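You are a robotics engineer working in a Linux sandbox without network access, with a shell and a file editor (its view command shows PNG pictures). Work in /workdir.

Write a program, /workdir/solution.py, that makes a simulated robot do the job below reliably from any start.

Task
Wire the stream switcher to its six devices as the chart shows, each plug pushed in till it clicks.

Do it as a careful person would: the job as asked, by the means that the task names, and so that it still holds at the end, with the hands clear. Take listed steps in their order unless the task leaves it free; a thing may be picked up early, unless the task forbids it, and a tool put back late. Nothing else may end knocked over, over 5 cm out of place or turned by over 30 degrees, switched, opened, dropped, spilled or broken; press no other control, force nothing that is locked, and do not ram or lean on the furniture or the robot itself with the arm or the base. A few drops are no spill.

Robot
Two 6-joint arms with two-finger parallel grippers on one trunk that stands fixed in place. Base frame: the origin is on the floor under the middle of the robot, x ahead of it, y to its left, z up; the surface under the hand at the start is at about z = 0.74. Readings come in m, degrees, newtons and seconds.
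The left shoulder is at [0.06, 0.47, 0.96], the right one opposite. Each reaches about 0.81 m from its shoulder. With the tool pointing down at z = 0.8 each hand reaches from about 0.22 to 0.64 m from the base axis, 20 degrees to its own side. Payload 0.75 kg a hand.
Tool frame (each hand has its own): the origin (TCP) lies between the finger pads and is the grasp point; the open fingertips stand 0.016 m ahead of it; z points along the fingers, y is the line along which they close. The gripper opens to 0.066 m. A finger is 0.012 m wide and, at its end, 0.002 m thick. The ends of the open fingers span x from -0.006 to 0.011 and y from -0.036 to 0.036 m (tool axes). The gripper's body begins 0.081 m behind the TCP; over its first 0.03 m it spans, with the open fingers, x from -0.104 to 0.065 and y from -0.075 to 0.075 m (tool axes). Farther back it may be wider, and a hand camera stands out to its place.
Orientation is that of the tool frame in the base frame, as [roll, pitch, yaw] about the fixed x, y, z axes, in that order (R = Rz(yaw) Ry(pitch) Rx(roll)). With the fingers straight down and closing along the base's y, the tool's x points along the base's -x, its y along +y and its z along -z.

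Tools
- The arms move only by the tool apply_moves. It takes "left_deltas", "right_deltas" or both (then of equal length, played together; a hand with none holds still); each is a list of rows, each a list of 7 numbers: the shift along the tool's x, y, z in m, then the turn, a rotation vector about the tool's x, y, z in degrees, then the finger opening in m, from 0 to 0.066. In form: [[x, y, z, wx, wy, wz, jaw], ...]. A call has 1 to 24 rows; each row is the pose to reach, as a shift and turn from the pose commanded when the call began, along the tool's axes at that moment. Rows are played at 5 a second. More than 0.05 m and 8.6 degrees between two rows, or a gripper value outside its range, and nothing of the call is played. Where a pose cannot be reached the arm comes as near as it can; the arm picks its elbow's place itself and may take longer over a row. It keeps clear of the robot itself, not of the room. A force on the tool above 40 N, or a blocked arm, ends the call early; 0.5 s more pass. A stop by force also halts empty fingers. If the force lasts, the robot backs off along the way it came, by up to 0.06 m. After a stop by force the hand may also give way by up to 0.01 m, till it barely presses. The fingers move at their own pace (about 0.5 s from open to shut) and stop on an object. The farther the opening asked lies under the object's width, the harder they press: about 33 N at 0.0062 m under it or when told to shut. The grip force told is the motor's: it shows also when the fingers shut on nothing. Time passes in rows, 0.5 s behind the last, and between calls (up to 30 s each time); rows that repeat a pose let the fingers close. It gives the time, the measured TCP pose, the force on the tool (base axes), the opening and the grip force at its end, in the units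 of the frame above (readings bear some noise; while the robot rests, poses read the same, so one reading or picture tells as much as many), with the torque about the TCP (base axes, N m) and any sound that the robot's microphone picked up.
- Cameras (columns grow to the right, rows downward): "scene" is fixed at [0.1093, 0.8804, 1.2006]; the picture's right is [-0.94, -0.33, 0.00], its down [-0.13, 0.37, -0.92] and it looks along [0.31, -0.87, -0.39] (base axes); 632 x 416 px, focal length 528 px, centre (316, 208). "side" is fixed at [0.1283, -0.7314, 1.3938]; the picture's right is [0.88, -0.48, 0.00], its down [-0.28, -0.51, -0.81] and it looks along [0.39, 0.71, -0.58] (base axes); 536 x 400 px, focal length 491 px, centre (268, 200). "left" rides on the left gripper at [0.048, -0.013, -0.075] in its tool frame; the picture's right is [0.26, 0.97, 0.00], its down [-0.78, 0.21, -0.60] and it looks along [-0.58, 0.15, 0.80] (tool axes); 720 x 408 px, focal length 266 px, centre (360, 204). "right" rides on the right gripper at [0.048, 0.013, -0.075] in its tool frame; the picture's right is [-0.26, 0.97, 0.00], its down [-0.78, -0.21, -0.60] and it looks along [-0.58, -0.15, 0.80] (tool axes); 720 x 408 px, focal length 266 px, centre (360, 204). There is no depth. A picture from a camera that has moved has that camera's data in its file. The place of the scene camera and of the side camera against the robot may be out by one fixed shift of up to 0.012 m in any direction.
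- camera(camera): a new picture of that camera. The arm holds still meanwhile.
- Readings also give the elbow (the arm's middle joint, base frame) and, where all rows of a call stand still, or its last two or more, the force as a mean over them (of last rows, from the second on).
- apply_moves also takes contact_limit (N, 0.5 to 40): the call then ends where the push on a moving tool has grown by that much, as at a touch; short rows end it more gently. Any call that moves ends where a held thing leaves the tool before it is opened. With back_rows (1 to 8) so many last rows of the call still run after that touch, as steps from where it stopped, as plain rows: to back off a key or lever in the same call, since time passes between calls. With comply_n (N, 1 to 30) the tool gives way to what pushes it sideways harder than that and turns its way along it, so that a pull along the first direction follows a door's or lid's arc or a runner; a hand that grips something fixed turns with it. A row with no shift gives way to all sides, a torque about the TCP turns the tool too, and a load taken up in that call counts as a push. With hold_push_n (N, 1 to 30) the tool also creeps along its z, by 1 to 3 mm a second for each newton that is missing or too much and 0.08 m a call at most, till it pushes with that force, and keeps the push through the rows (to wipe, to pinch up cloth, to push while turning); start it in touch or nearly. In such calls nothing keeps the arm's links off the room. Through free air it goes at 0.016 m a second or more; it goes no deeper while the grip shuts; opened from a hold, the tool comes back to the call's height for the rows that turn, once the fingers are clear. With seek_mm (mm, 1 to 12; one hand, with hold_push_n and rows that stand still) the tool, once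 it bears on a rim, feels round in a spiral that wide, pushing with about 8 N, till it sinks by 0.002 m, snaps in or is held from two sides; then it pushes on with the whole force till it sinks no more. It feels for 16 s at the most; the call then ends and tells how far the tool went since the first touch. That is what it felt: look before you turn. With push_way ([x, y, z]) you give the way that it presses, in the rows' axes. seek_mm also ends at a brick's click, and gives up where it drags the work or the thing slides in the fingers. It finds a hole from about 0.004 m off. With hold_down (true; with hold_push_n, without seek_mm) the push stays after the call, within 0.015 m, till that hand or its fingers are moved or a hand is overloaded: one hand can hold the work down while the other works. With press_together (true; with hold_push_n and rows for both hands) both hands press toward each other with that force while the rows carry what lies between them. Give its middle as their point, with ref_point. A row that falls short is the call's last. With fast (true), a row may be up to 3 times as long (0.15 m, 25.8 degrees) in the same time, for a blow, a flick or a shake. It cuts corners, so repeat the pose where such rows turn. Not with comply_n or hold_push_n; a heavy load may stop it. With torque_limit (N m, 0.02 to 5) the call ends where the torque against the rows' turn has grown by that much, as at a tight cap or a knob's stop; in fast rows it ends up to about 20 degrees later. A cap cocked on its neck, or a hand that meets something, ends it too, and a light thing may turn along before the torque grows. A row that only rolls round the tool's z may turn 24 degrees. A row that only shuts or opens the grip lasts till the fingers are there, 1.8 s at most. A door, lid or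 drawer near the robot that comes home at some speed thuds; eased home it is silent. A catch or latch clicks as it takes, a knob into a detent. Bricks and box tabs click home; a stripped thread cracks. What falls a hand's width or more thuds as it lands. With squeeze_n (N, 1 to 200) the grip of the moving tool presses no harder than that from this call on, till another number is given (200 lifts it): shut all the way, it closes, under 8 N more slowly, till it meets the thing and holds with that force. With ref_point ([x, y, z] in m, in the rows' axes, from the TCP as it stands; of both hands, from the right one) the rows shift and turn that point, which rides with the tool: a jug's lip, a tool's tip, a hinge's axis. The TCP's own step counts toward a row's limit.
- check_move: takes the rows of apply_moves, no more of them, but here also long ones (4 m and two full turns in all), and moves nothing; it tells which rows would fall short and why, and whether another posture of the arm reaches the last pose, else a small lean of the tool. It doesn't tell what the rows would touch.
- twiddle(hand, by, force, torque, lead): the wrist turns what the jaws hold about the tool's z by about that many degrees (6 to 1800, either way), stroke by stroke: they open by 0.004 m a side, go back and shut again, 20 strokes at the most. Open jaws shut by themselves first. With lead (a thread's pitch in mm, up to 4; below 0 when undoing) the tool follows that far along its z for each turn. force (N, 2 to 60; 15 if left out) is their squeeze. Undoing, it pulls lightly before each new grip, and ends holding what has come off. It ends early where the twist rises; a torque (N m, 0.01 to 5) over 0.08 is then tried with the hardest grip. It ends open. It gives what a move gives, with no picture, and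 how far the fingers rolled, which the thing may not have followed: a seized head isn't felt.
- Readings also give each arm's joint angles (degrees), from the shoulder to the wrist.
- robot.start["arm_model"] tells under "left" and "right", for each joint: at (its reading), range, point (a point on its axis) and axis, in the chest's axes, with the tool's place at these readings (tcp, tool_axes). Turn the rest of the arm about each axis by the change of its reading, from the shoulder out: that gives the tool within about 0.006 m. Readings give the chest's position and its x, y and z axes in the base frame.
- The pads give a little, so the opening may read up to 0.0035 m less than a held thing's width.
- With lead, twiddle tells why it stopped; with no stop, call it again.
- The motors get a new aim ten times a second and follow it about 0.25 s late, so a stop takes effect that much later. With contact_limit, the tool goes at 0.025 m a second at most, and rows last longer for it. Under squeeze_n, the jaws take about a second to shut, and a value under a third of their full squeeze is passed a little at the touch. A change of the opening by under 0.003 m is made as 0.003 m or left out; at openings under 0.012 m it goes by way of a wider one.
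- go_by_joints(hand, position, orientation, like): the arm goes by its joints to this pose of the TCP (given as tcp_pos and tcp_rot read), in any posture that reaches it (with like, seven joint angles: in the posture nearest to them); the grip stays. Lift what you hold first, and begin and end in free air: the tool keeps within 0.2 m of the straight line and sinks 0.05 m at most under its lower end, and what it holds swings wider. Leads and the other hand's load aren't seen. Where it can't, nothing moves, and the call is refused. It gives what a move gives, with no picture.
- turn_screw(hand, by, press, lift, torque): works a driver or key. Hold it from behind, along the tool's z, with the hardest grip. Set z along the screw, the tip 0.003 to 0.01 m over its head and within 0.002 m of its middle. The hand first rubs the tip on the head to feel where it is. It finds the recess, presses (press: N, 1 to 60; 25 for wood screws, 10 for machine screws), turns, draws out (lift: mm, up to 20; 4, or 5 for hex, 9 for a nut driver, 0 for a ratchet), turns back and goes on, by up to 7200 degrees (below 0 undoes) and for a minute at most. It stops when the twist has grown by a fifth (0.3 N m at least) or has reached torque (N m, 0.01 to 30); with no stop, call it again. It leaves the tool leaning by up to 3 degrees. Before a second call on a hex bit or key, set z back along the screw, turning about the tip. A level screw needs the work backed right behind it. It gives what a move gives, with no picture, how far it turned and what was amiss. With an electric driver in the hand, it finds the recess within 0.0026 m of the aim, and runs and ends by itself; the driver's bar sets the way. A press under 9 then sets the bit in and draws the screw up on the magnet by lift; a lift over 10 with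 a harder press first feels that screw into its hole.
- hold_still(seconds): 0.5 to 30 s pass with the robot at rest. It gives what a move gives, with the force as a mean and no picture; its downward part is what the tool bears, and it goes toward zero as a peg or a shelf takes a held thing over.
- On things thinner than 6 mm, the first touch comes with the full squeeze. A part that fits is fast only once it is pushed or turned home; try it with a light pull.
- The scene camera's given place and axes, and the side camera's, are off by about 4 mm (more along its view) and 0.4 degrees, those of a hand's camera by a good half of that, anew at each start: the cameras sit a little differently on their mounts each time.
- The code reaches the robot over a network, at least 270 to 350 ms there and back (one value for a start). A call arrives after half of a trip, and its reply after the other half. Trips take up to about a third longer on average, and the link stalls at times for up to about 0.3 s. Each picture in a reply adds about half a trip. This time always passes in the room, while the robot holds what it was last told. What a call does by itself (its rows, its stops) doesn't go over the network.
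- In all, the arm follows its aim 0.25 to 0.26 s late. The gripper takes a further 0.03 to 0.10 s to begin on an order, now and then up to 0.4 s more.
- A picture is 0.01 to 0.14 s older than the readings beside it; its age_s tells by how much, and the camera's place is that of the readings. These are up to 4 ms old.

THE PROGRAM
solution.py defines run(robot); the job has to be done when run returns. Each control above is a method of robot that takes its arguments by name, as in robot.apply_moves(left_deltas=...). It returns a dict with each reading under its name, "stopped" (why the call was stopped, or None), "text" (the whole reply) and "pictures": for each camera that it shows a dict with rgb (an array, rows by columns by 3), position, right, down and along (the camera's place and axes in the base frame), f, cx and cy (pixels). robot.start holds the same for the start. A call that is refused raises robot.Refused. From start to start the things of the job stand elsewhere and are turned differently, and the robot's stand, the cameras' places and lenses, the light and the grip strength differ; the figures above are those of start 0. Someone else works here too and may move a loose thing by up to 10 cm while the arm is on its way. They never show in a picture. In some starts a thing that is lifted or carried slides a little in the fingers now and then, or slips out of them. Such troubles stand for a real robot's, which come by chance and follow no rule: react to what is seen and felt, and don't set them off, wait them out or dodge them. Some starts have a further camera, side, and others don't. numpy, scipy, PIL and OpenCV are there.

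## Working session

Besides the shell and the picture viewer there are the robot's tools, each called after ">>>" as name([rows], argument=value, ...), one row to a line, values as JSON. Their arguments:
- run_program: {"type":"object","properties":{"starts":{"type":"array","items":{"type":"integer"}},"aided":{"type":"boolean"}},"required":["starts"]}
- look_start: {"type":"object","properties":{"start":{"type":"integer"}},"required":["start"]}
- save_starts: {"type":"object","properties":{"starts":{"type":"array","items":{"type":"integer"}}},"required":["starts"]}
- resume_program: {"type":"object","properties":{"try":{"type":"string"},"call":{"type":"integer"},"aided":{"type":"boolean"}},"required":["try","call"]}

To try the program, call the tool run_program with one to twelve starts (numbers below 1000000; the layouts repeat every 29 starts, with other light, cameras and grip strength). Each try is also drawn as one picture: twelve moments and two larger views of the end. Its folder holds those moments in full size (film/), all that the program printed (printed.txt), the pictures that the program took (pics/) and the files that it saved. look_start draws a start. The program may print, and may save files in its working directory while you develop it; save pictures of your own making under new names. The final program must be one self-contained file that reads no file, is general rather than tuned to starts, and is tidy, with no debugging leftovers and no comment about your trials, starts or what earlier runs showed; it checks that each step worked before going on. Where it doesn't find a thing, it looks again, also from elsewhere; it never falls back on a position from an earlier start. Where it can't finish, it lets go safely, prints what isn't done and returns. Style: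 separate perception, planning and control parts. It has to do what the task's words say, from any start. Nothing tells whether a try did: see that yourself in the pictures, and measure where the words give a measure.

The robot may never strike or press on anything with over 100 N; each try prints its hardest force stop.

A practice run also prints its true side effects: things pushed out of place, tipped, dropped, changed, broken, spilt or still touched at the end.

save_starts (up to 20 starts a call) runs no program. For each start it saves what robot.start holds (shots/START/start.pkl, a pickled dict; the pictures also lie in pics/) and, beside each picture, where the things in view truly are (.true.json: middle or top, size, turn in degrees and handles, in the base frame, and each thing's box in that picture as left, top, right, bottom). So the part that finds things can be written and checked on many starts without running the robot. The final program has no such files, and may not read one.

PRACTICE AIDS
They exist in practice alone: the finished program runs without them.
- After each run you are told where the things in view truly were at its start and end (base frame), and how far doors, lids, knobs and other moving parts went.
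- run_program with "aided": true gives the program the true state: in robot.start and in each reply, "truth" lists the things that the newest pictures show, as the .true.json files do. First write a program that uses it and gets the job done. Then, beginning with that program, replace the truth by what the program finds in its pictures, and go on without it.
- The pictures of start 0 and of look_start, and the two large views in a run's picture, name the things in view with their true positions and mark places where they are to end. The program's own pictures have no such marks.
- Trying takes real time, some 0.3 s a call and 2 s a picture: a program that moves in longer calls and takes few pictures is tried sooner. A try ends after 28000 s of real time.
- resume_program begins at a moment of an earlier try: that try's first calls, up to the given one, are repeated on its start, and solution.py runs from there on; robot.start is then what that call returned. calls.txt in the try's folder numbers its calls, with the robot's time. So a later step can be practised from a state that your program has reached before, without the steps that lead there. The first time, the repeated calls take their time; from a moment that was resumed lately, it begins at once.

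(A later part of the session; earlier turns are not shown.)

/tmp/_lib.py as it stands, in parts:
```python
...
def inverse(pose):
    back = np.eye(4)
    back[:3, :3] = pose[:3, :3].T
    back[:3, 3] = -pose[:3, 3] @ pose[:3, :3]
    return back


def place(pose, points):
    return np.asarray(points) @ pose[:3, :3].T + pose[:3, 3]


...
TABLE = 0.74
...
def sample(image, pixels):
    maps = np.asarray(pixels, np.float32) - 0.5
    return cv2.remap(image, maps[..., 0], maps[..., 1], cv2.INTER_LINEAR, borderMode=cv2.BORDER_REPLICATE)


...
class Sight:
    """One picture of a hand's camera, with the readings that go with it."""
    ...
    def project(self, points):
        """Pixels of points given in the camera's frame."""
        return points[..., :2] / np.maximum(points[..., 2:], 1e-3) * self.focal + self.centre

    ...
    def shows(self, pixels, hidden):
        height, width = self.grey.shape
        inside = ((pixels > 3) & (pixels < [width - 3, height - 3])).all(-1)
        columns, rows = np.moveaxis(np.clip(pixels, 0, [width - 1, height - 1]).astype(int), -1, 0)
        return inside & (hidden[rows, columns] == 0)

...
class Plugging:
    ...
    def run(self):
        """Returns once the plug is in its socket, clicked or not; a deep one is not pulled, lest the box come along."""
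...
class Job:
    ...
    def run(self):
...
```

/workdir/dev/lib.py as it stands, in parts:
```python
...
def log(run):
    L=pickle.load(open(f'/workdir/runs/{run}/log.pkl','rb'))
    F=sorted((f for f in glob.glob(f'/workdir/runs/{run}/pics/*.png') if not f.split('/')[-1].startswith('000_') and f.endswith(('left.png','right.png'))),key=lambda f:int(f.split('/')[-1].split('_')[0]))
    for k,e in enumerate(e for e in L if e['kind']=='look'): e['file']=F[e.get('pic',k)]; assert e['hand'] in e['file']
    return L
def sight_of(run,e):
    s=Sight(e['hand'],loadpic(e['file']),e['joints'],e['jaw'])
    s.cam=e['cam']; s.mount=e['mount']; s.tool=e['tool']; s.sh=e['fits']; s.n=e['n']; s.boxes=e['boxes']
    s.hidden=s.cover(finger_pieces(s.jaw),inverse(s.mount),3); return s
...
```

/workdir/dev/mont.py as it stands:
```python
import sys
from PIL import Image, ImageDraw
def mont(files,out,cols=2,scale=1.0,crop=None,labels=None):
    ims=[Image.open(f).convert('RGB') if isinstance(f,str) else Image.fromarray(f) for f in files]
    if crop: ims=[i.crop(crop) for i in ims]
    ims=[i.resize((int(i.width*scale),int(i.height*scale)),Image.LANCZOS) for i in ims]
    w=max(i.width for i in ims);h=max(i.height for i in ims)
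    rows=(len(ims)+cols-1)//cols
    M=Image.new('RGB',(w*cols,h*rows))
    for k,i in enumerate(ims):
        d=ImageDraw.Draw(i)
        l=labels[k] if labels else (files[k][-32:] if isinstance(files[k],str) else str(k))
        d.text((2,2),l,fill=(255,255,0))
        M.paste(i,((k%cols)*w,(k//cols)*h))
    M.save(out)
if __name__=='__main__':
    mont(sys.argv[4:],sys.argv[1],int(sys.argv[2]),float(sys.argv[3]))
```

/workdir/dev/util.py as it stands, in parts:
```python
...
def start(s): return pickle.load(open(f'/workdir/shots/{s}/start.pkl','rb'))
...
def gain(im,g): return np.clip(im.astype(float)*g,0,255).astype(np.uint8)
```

View /workdir/runs/019_start36/film.png

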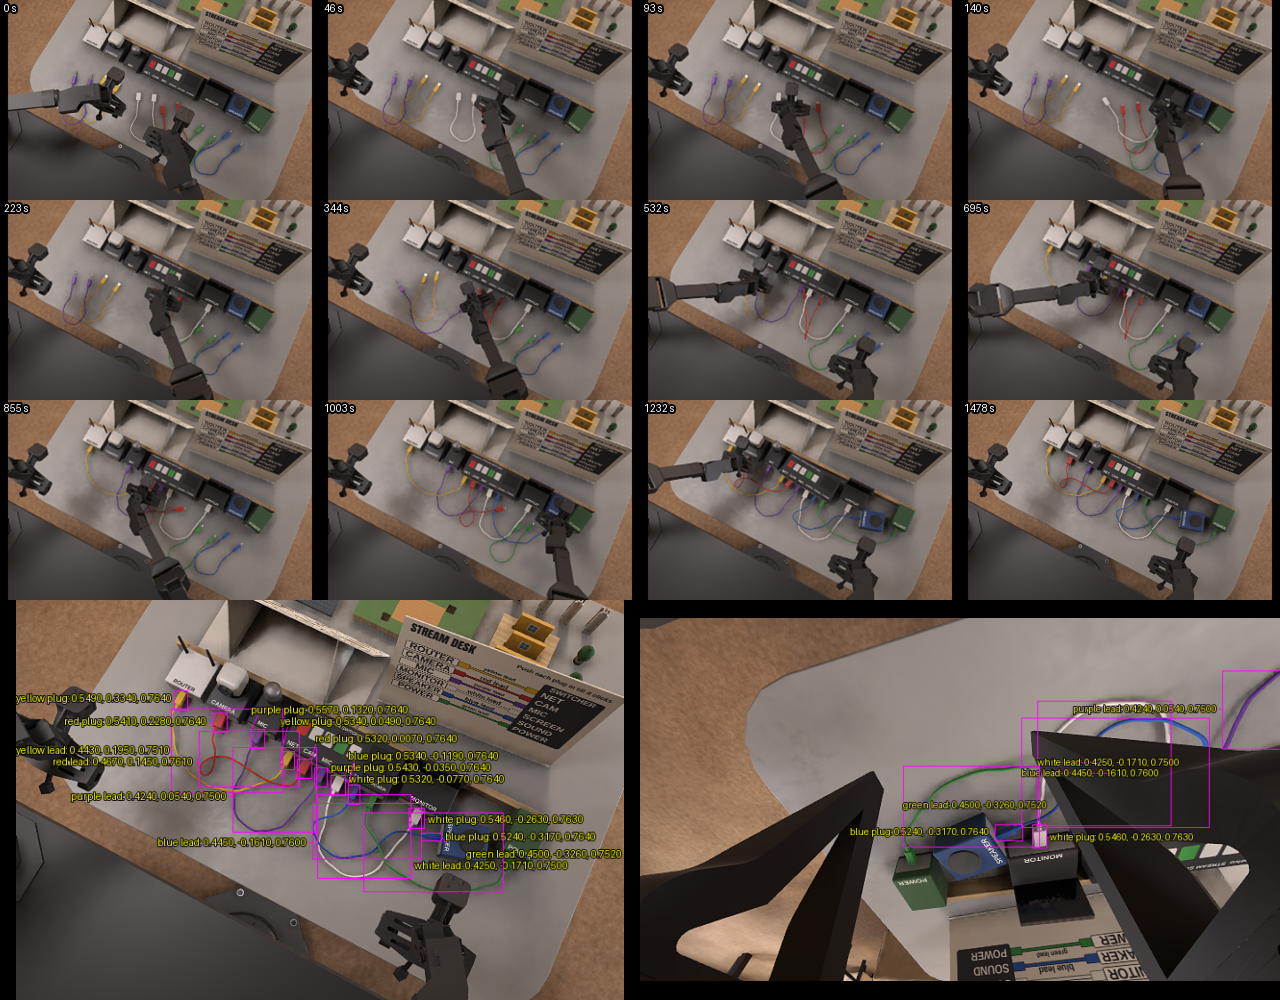

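View /workdir/runs/019_start43/film.png

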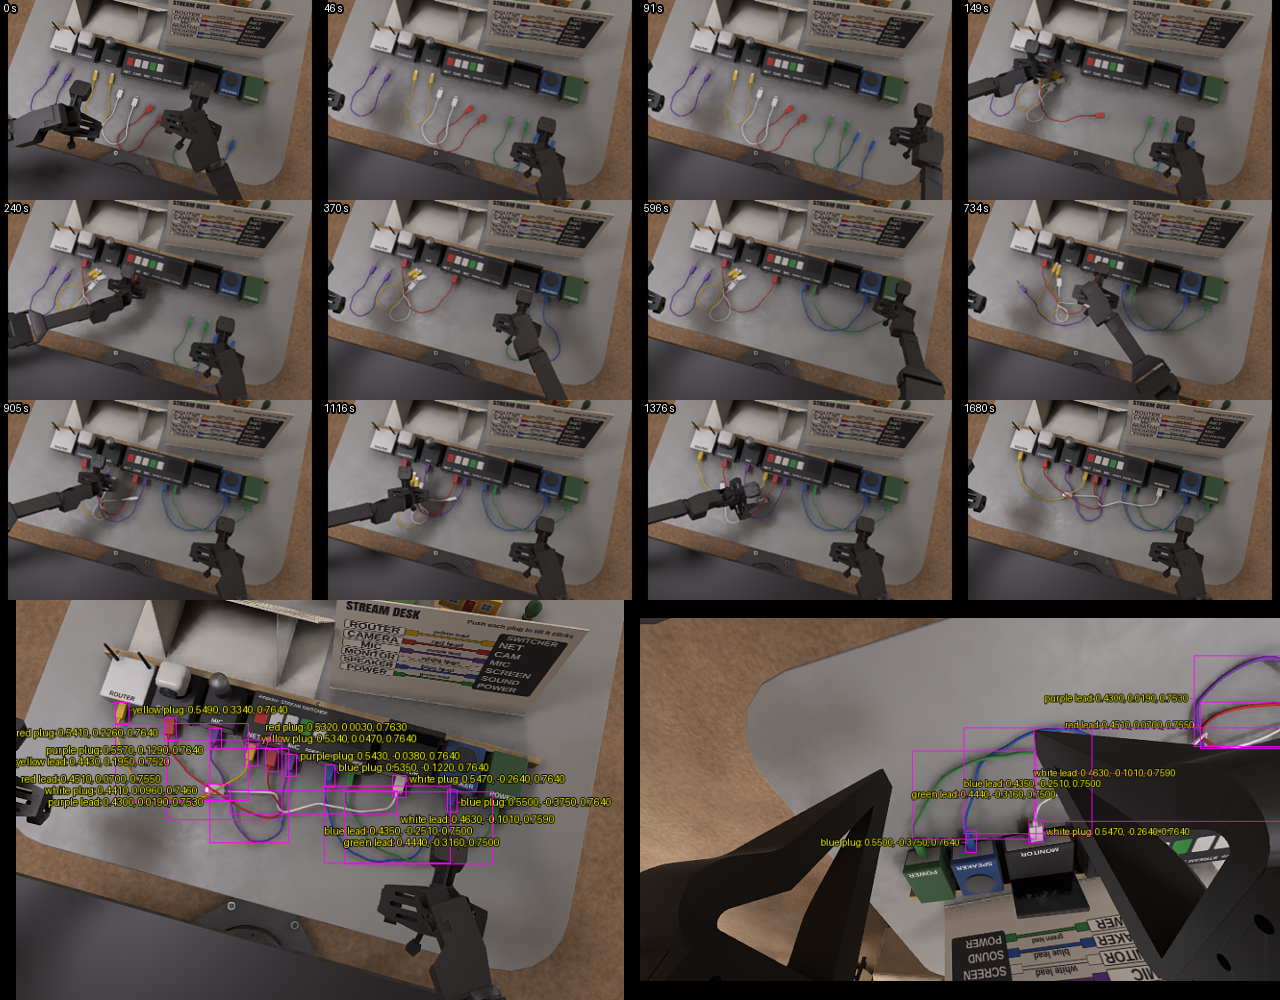

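View /workdir/runs/019_start44/film.png

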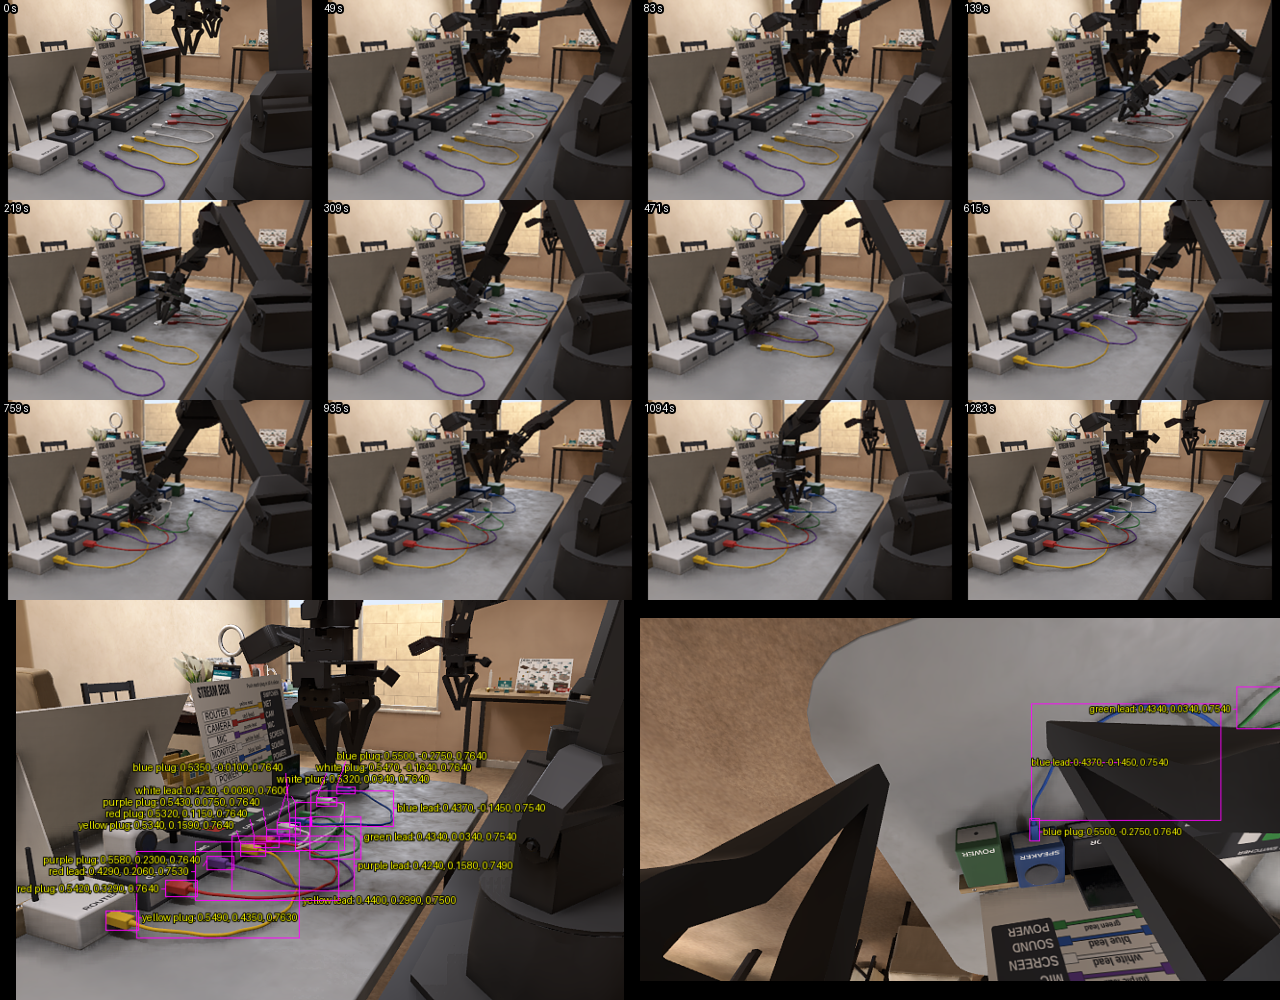

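```bash
cd /workdir; grep -E '^(  map|==|!!|boxes)' runs/019_start44/dbg.txt | cut -c1-230 | awk 'NR<=60'; cat dev/show.py; ls runs/019_start44/film
```

```text
boxes {'switcher': [522.0, 42.0, 0.0], 'router': [563.0, 437.0, -0.0], 'camera': [557.0, 331.0, -0.0], 'mic': [562.0, 231.0, -0.0], 'monitor': [561.0, -164.0, -0.0], 'speaker': [560.0, -275.0, -0.0], 'power': [527.0, -366.0, -1.0]
  map y(467,211,-1)* y(468,282,0)* r(436,39,29)* r(451,-43,23)* p(499,405,-12)* p(483,337,-13)* w(469,88,8)* w(459,158,10)* b(412,-350,-29)* b(439,-292,-28)* g(430,-215,-25)* g(469,-159,-26)* | white pyrbg
== #60 spot g(469,-159,-26) z746 s1.00 r lean31 back18 gap7 pull0 g(484,-115,0)
  map y(467,211,-1) y(468,282,0) r(436,39,29) r(451,-43,23) p(499,405,-12) p(483,337,-13) w(469,88,8) w(459,158,10) b(412,-350,-29) b(439,-292,-28) g(430,-215,-25) g(484,-115,0) | white pyrbg
  map y(467,211,-1) y(468,282,0) r(433,36,30)* r(452,-43,16)* p(499,405,-12) p(483,337,-13) w(466,85,9)* w(459,158,10) b(412,-350,-32)* b(438,-292,-31)* g(485,-114,-3)* g(430,-215,-26)* | white pyrbg
  map y(464,208,-1)* y(468,282,0) r(432,36,30)* r(452,-43,18)* p(499,405,-12) p(483,337,-13) w(457,154,8)* w(466,85,9)* b(412,-350,-32)* b(438,-292,-31)* g(485,-114,-3)* g(430,-215,-26)* | white pyrbg
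== #82 monitor w(466,85,9) z745 s0.94 r lean43 back24 gap7 pull0 
  map y(464,208,-1) y(468,282,0) r(432,36,30) r(452,-43,18) p(499,405,-12) p(483,337,-13) w(457,154,8) b(412,-350,-32) b(438,-292,-31) g(485,-114,-3) g(430,-215,-26) | white pyrbg
  map y(464,208,-1) y(468,282,0) r(433,36,29)* r(452,-42,16)* p(499,405,-12) p(483,337,-13) w(438,113,62)* b(412,-350,-33)* b(438,-292,-31)* g(486,-114,-3)* g(430,-215,-27)* | white pyrbg
== #129 switcher w(438,113,62) z746 s0.89 l lean31 back18 gap7 pull0 
  map y(464,208,-1) y(468,282,0) r(433,36,29) r(452,-42,16) p(499,405,-12) p(483,337,-13) b(412,-350,-33) b(438,-292,-31) g(486,-114,-3) g(430,-215,-27) | purple yrbg
  map y(466,279,-0)* y(464,209,-2)* r(432,35,28)* r(452,-42,16) p(499,405,-12) p(483,337,-13) b(412,-350,-33) b(438,-292,-31) g(486,-114,-3) g(430,-215,-27) | purple yrbg
  map y(464,209,-2)* y(466,279,-0)* r(432,35,28)* r(452,-42,16) p(481,334,-13)* p(497,402,-13)* b(412,-350,-33) b(438,-292,-31) g(486,-114,-3) g(430,-215,-27) | purple yrbg
== #186 spot y(464,209,-2) z746 s1.00 l lean31 back18 gap4 pull0 y(504,185,0)
  map y(466,279,-0) y(504,185,0) r(432,35,28) r(452,-42,16) p(481,334,-13) p(497,402,-13) b(412,-350,-33) b(438,-292,-31) g(486,-114,-3) g(430,-215,-27) | purple yrbg
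  map y(505,186,0)* y(467,281,7)* r(432,35,28) r(452,-42,16) p(481,333,-13)* p(498,402,-13)* b(412,-350,-33) b(438,-292,-31) g(486,-114,-3) g(430,-215,-27) | purple yrbg
== #204 switcher p(481,333,-13) z747 s1.00 l lean19 back18 gap7 pull0 
  map y(505,186,0) y(467,281,7) r(432,35,28) r(452,-42,16) p(498,402,-13) b(412,-350,-33) b(438,-292,-31) g(486,-114,-3) g(430,-215,-27) | purple yrbg
  map y(468,282,12)* y(504,186,0)* r(432,35,28) r(452,-42,16) p(477,373,57)* b(412,-350,-33) b(438,-292,-31) g(486,-114,-3) g(430,-215,-27) | purple yrbg
== #255 mic p(477,373,57) z747 s1.00 l lean31 back18 gap7 pull0 
  map y(468,282,12) y(504,186,0) r(432,35,28) r(452,-42,16) b(412,-350,-33) b(438,-292,-31) g(486,-114,-3) g(430,-215,-27) | yellow rbg
  map y(468,282,11)* y(504,186,0) r(432,35,28) r(452,-42,16) b(412,-350,-33) b(438,-292,-31) g(486,-114,-3) g(430,-215,-27) | yellow rbg
  map y(505,186,0)* y(468,282,12)* r(429,17,-66)* r(452,-42,16) b(412,-350,-33) b(438,-292,-31) g(486,-114,-3) g(430,-215,-27) | yellow rbg
== #314 switcher y(505,186,0) z746 s1.00 l lean31 back18 gap7 pull0 
  map y(468,282,12) r(429,17,-66) r(452,-42,16) b(412,-350,-33) b(438,-292,-31) g(486,-114,-3) g(430,-215,-27) | yellow rbg
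  map y(469,284,17)* r(452,-42,16) r(429,17,-66) b(412,-350,-33) b(438,-292,-31) g(486,-114,-3) g(430,-215,-27) | yellow rbg
== #354 router y(469,284,17) z746 s1.00 l lean19 back18 gap7 pull0 
  map r(452,-42,16) r(429,17,-66) b(412,-350,-33) b(438,-292,-31) g(486,-114,-3) g(430,-215,-27) | red bg
  map r(433,35,28)* r(452,-42,16) b(412,-350,-33) b(438,-292,-31) g(430,-215,-26)* g(486,-114,-3) | red bg
  map r(452,-42,16)* r(433,35,28)* b(412,-349,-33)* b(438,-291,-30)* g(485,-114,-4)* g(430,-214,-26)* | red bg
== #397 camera r(433,35,28) z745 s1.00 l lean25 back12 gap2 pull0 
!! #411 something is in the fingers' way
  map r(452,-42,16) r(433,35,28) b(412,-349,-33) b(438,-291,-30) g(485,-114,-4) g(430,-214,-26) | red bg
  map r(427,46,28)* r(452,-42,16) b(412,-349,-33) b(438,-291,-30) g(430,-214,-26)* g(485,-114,-4) | red bg
  map r(452,-42,16)* r(427,46,28)* b(412,-349,-34)* b(438,-291,-30)* g(485,-114,-4)* g(430,-214,-25)* | red bg
== #418 camera r(427,46,28) z746 s1.00 l lean25 back18 gap7 pull0 
  map r(452,-42,16) b(412,-349,-34) b(438,-291,-30) g(485,-114,-4) g(430,-214,-25) | red bg
  map r(466,-40,-63)* b(412,-348,-33)* b(438,-290,-30)* g(460,-91,-73)* g(399,-185,-71)* | red bg
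== #460 switcher r(466,-40,-63) z746 s1.00 l lean31 back18 gap2 pull0 
  map b(412,-348,-33) b(438,-290,-30) g(460,-91,-73) g(399,-185,-71) | blue g
  map b(412,-348,-32)* b(438,-291,-31)* g(389,-101,-82)* | blue g
== #506 spot g(389,-101,-82) z746 s1.00 r lean25 back18 gap7 pull0 g(522,-60,0)
  map b(412,-348,-32) b(438,-291,-31) g(522,-60,0) | blue g
  map b(438,-291,-30)* b(412,-348,-32)* g(495,-81,-48)* | blue g
== #528 switcher b(438,-291,-30) z746 s1.00 r lean37 back18 gap7 pull0 
  map b(412,-348,-32) g(495,-81,-48) | blue g
  map b(406,-297,-76)* g(496,-84,-51)* | blue g
== #567 speaker b(406,-297,-76) z746 s1.00 r lean31 back18 gap7 pull0 
  map g(496,-84,-51) | green 
!! #613 search green True
== #613 spot g(451,-36,137) z746 s0.61 r lean13 back12 gap7 pull8 g(447,-100,0)
!! #615 the plug is not where it was seen
  map g(499,-81,-44) g(451,-36,137) | green 
  map g(500,-82,-44)* | green 
!! #659 search green False
== #659 switcher g(500,-83,-44) z748 s1.00 r lean25 back12 gap7 pull0 
  map  | green 
!! #740 search green False
  map  | green 
!! #778 search green False
from lib import *
# show.py cols scale run:n1,n2,.. : the first look at or after each n, whole picture
cols=int(sys.argv[1]); scale=float(sys.argv[2]); ims=[];lb=[]
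for arg in sys.argv[3:]:
    run,ns=arg.split(':'); L=[e for e in log(run) if e['kind']=='look']
    for n in ns.split(','):
        e=next(e for e in L if e['n']>=int(n))
        s=sight_of(run,e); g=min(2.2,170/np.percentile(s.grey,85)); im=canvas(s,1,g)
        for c,T in e.get('plugs',[]): draw_plug(im,s,c,T,1)
        for b,T in e['boxes'].items():
            for o,sg in box_outlines(s,b,inverse(s.cam)@T): dots(im,o[1][::2],(0,255,0),1)
        ims.append(np.ascontiguousarray(im[::-1,::-1])); lb.append(run[9:]+' '+str(e['n']))
mont(ims,'/workdir/view/a.png',cols,scale,labels=lb)
00_0s.png
01_49s.png
02_83s.png
03_139s.png
04_219s.png
05_309s.png
06_471s.png
07_615s.png
08_759s.png
09_935s.png
10_1094s.png
11_1283s.png
```

```bash
cd /workdir/dev; cat > plan.py <<'P'
from lib import *
# plan.py cols scale run:n1,n2 [ymin,ymax] : top-down view of the first scan at or after each n ("a-b" = every scan in range)
def topdown(s,y0,y1,x0=0.2,x1=0.62,res=0.001,z=TABLE+0.006):
    xs=np.arange(x1,x0,-res); ys=np.arange(y1,y0,-res)
    P=np.dstack([*np.meshgrid(xs,ys,indexing='ij'),np.full((len(xs),len(ys)),z)])
    pts=place(inverse(s.cam),P); px=s.project(pts); ok=s.shows(px,s.hidden*0)&(pts[...,2]>.02)
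    g=min(2.2,170/np.percentile(s.grey,85)); im=sample(gain(s.rgb,g),px)*ok[...,None]
    return np.ascontiguousarray(im.astype(np.uint8)),lambda p:np.c_[(y1-p[:,1])/res,(x1-p[:,0])/res]
if __name__=='__main__':
  cols=int(sys.argv[1]); scale=float(sys.argv[2]); ims=[];lb=[]
  for arg in sys.argv[3:]:
    run,ns,*yr=arg.split(':'); L=[e for e in log(run) if e['kind']=='look' and e.get('scan')]
    es=[]
    for n in ns.split(','):
        if '-' in n: a,b=map(int,n.split('-')); es+=[e for e in L if a<=e['n']<=b]
        else: es.append(next(e for e in L if e['n']>=int(n)))
    for e in es:
        s=sight_of(run,e); y=e['cam'][1,3]; y0,y1=map(float,yr[0].split(',')) if yr else (y-.25,y+.25)
        im,to=topdown(s,y0,y1)
        for c,T in e.get('plugs',[]):
            q=to(place(e['cam']@T,np.array([[0,0,0],[-.034,0,0]]))); cv2.arrowedLine(im,tuple(map(int,q[1])),tuple(map(int,q[0])),(0,255,255),1,cv2.LINE_AA,0,.25)
        ims.append(im); lb.append(f"{run[9:]} {e['n']} y{y*1e3:.0f}")
  mont(ims,'/workdir/view/a.png',cols,scale,labels=lb)
P
python3 plan.py 3 1 019_start44:395,459,503-505,527,566,612,655:-0.3,0.2
```

```text
(no output)
```

View /workdir/view/a.png

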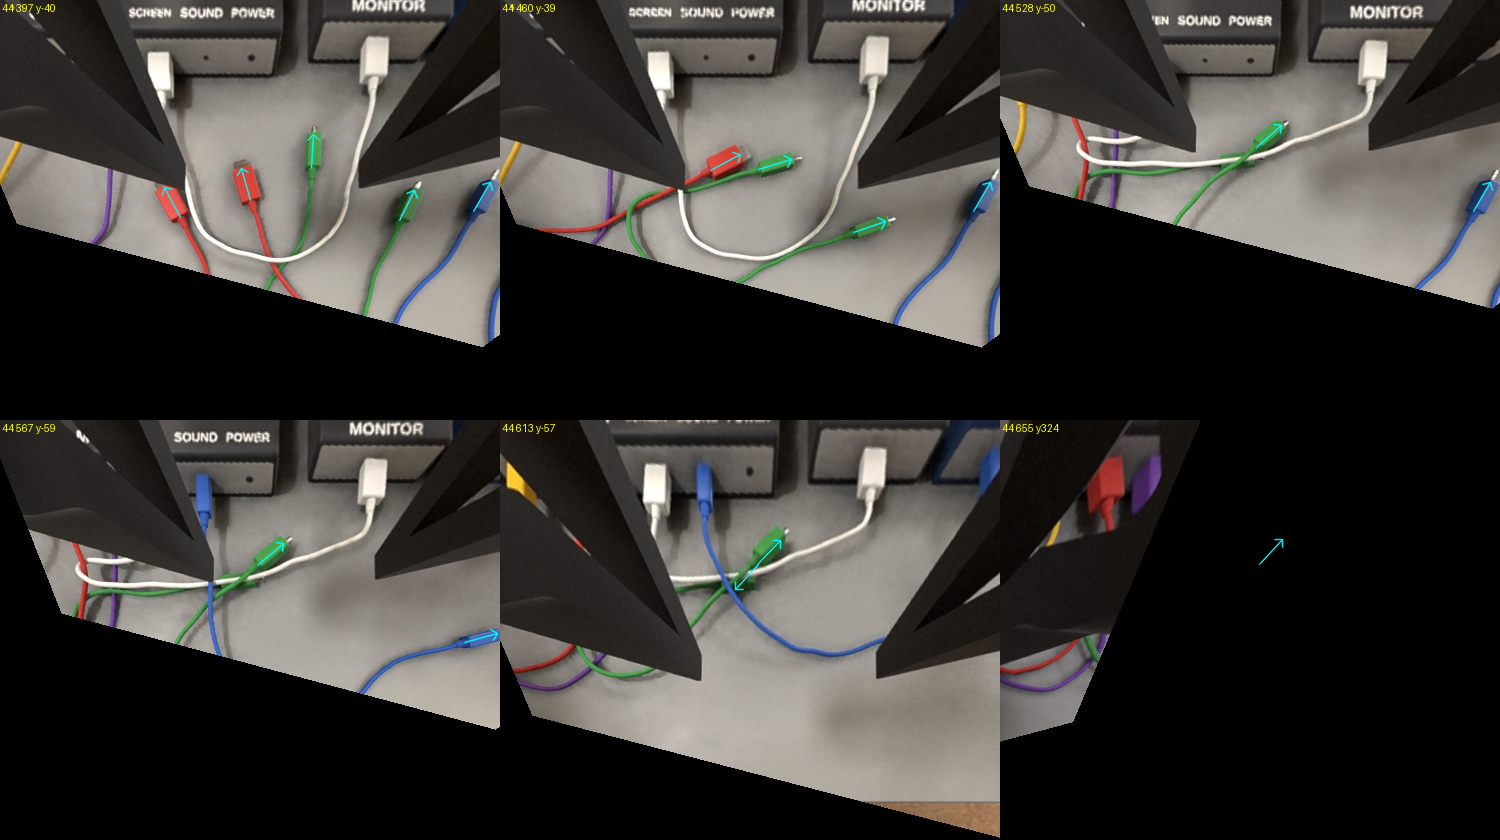

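```bash
cd /workdir/dev; ls ../shots | tr '\n' ' '; cat util.py | head -40; cat > t35.py <<'P'
from lib import *
from plan import topdown
ims=[];lb=[]
for n in map(int,sys.argv[1:]):
    st=start(n); out=None
    for name in ('scene','side','right','left'):
        if name not in st['pictures']: continue
        s=Sight(name,st['pictures'][name],None,0); s.cam=s.read_pose
        im,to=topdown(s,-.55,.6,.2,.56,.0015)
        if name in('scene',): out=im
    ims.append(out); lb.append(str(n))
mont(ims,'/workdir/view/a.png',2,1,labels=lb)
P
python3 t35.py 14 15 7 13 0 1 2 3
```

```text
0 1 10 11 12 13 14 15 16 17 18 19 2 20 21 22 23 24 25 26 27 28 3 4 5 6 7 8 9 import pickle, json, glob, numpy as np, cv2
from PIL import Image
def start(s): return pickle.load(open(f'/workdir/shots/{s}/start.pkl','rb'))
def camR(p): 
    R=np.stack([p['right'],p['down'],p['along']],1); u,_,v=np.linalg.svd(R); return u@v
def proj(p,P):
    q=(np.asarray(P)-p['position'])@camR(p); return q[...,:2]/q[...,2:]*p['f']+[p['cx'],p['cy']]
def back(p,uv,z):
    uv=np.asarray(uv,float); d=np.concatenate([(uv-[p['cx'],p['cy']])/p['f'],np.ones(uv.shape[:-1]+(1,))],-1)@camR(p).T
    return p['position']+d*((z-p['position'][2])/d[...,2:])
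def ortho(p,z,x0,x1,y0,y1,res):
    X,Y=np.meshgrid(np.arange(x1,x0,-res),np.arange(y1,y0,-res),indexing='ij')
    uv=proj(p,np.stack([X,Y,0*X+z],-1)).astype(np.float32)-0.5
    return cv2.remap(p['rgb'],uv[...,0],uv[...,1],cv2.INTER_CUBIC)
def loadpic(f):
    p={k:(np.array(v) if isinstance(v,list) else v) for k,v in json.load(open(f[:-4]+'.json')).items()}
    p['rgb']=np.array(Image.open(f).convert('RGB')); return p
def runpics(run):
    out=[]
    for e in pickle.load(open(f'/workdir/runs/{run}/log.pkl','rb')):
        if e[0]=='move': last=e[4]
        if e[0]=='pic':
            h=e[1]; p=dict(e[2]['pictures'][h]); p['hand']=h
            if h in('left','right'):
                p['q']=np.array(last[h+'_joint angles']); p['jaw']=last[h+'_gripper_width']; p['tcp']=np.array(last[h+'_tcp_pos']); p['rot']=last[h+'_tcp_rot']; p['force']=last[h+'_contact_force']
            out.append(p)
    return out
def gain(im,g): return np.clip(im.astype(float)*g,0,255).astype(np.uint8)
```

View /workdir/view/a.png

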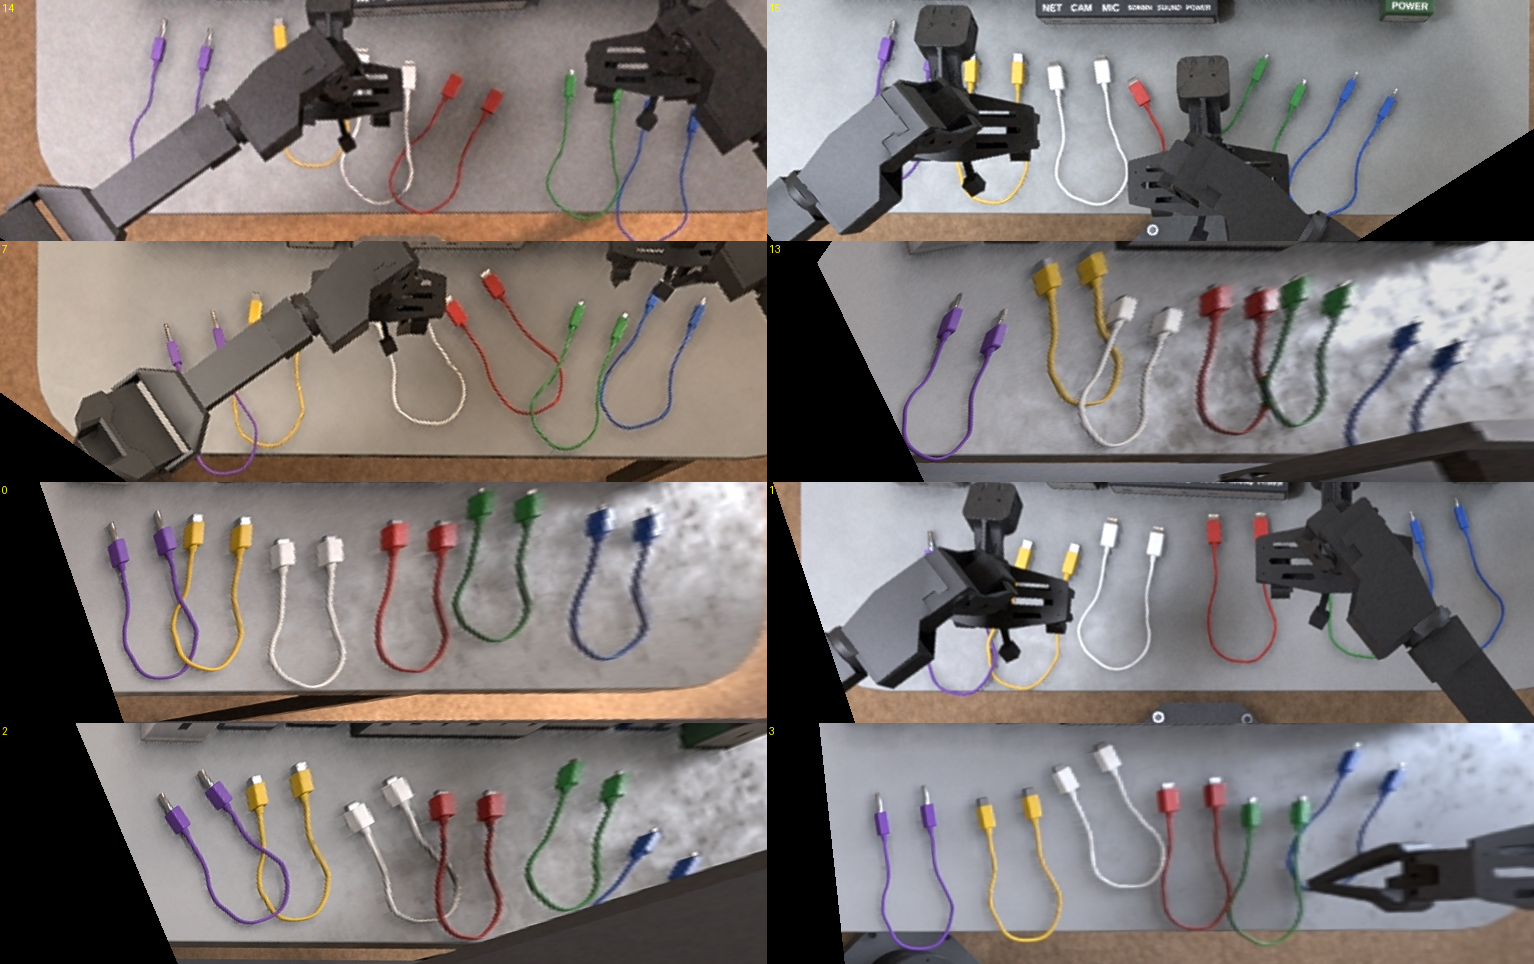

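```bash
cd /workdir/dev; python3 plan.py 3 1 019_start43:62,70,113,418,465,560,634,646,677,869,900,982:-0.15,0.3
```

```text
(no output)
```

View /workdir/view/a.png

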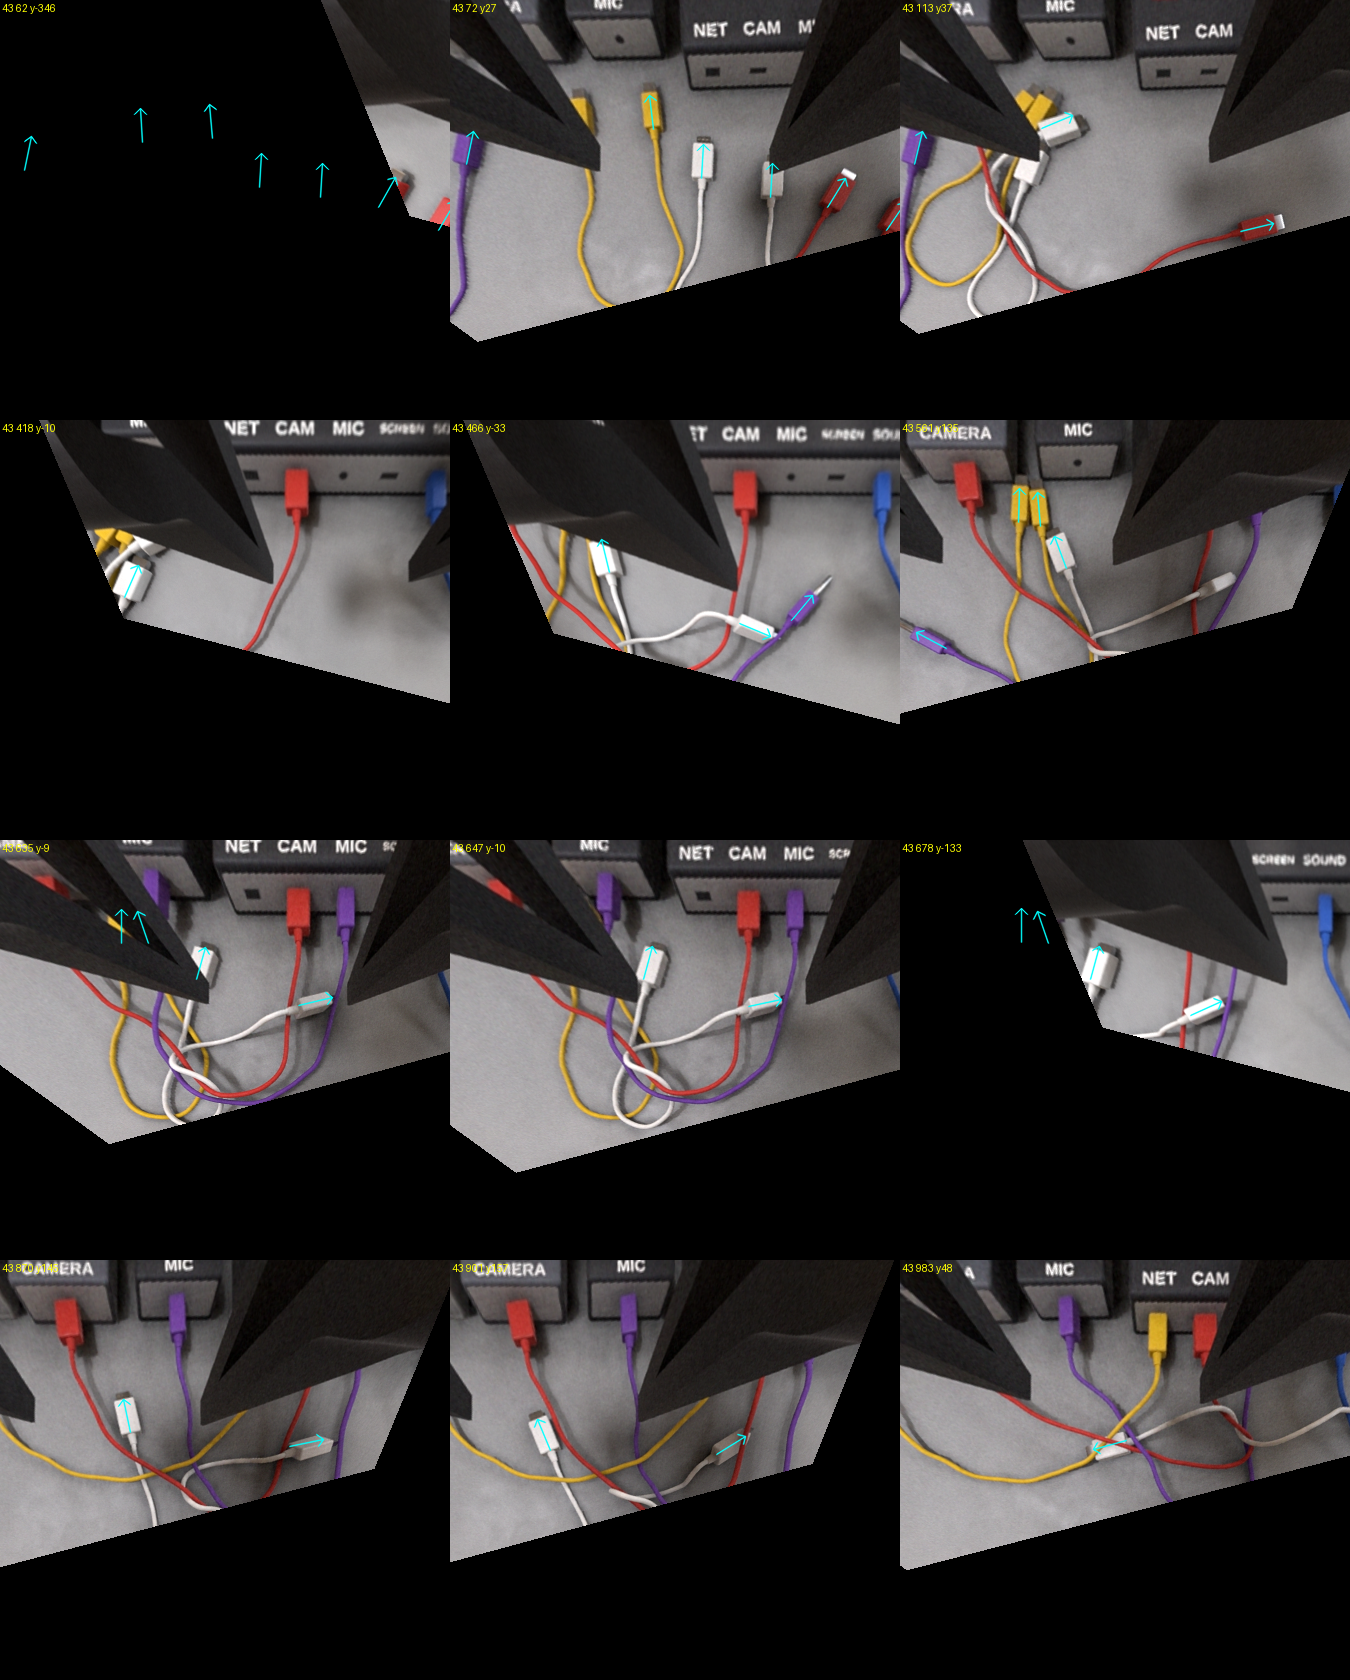

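```bash
cd /workdir/dev; cat > t35.py <<'P'
from lib import *
from plan import topdown
ims=[];lb=[]
for arg in sys.argv[1:]:
    n,name,y=arg.split(':'); st=start(int(n)); y=float(y)
    s=Sight(name,st['pictures'][name],None,0); s.cam=s.read_pose
    im,to=topdown(s,y-.11,y+.11,.22,.48,.0006)
    ims.append(im); lb.append(arg)
mont(ims,'/workdir/view/a.png',4,1,labels=lb)
P
python3 t35.py 14:left:-0.02 14:scene:-0.02 7:scene:-0.22 0:scene:0.34 13:scene:0.12 2:scene:0.25 2:scene:0.0 3:scene:-0.13
```

```text
(no output)
```

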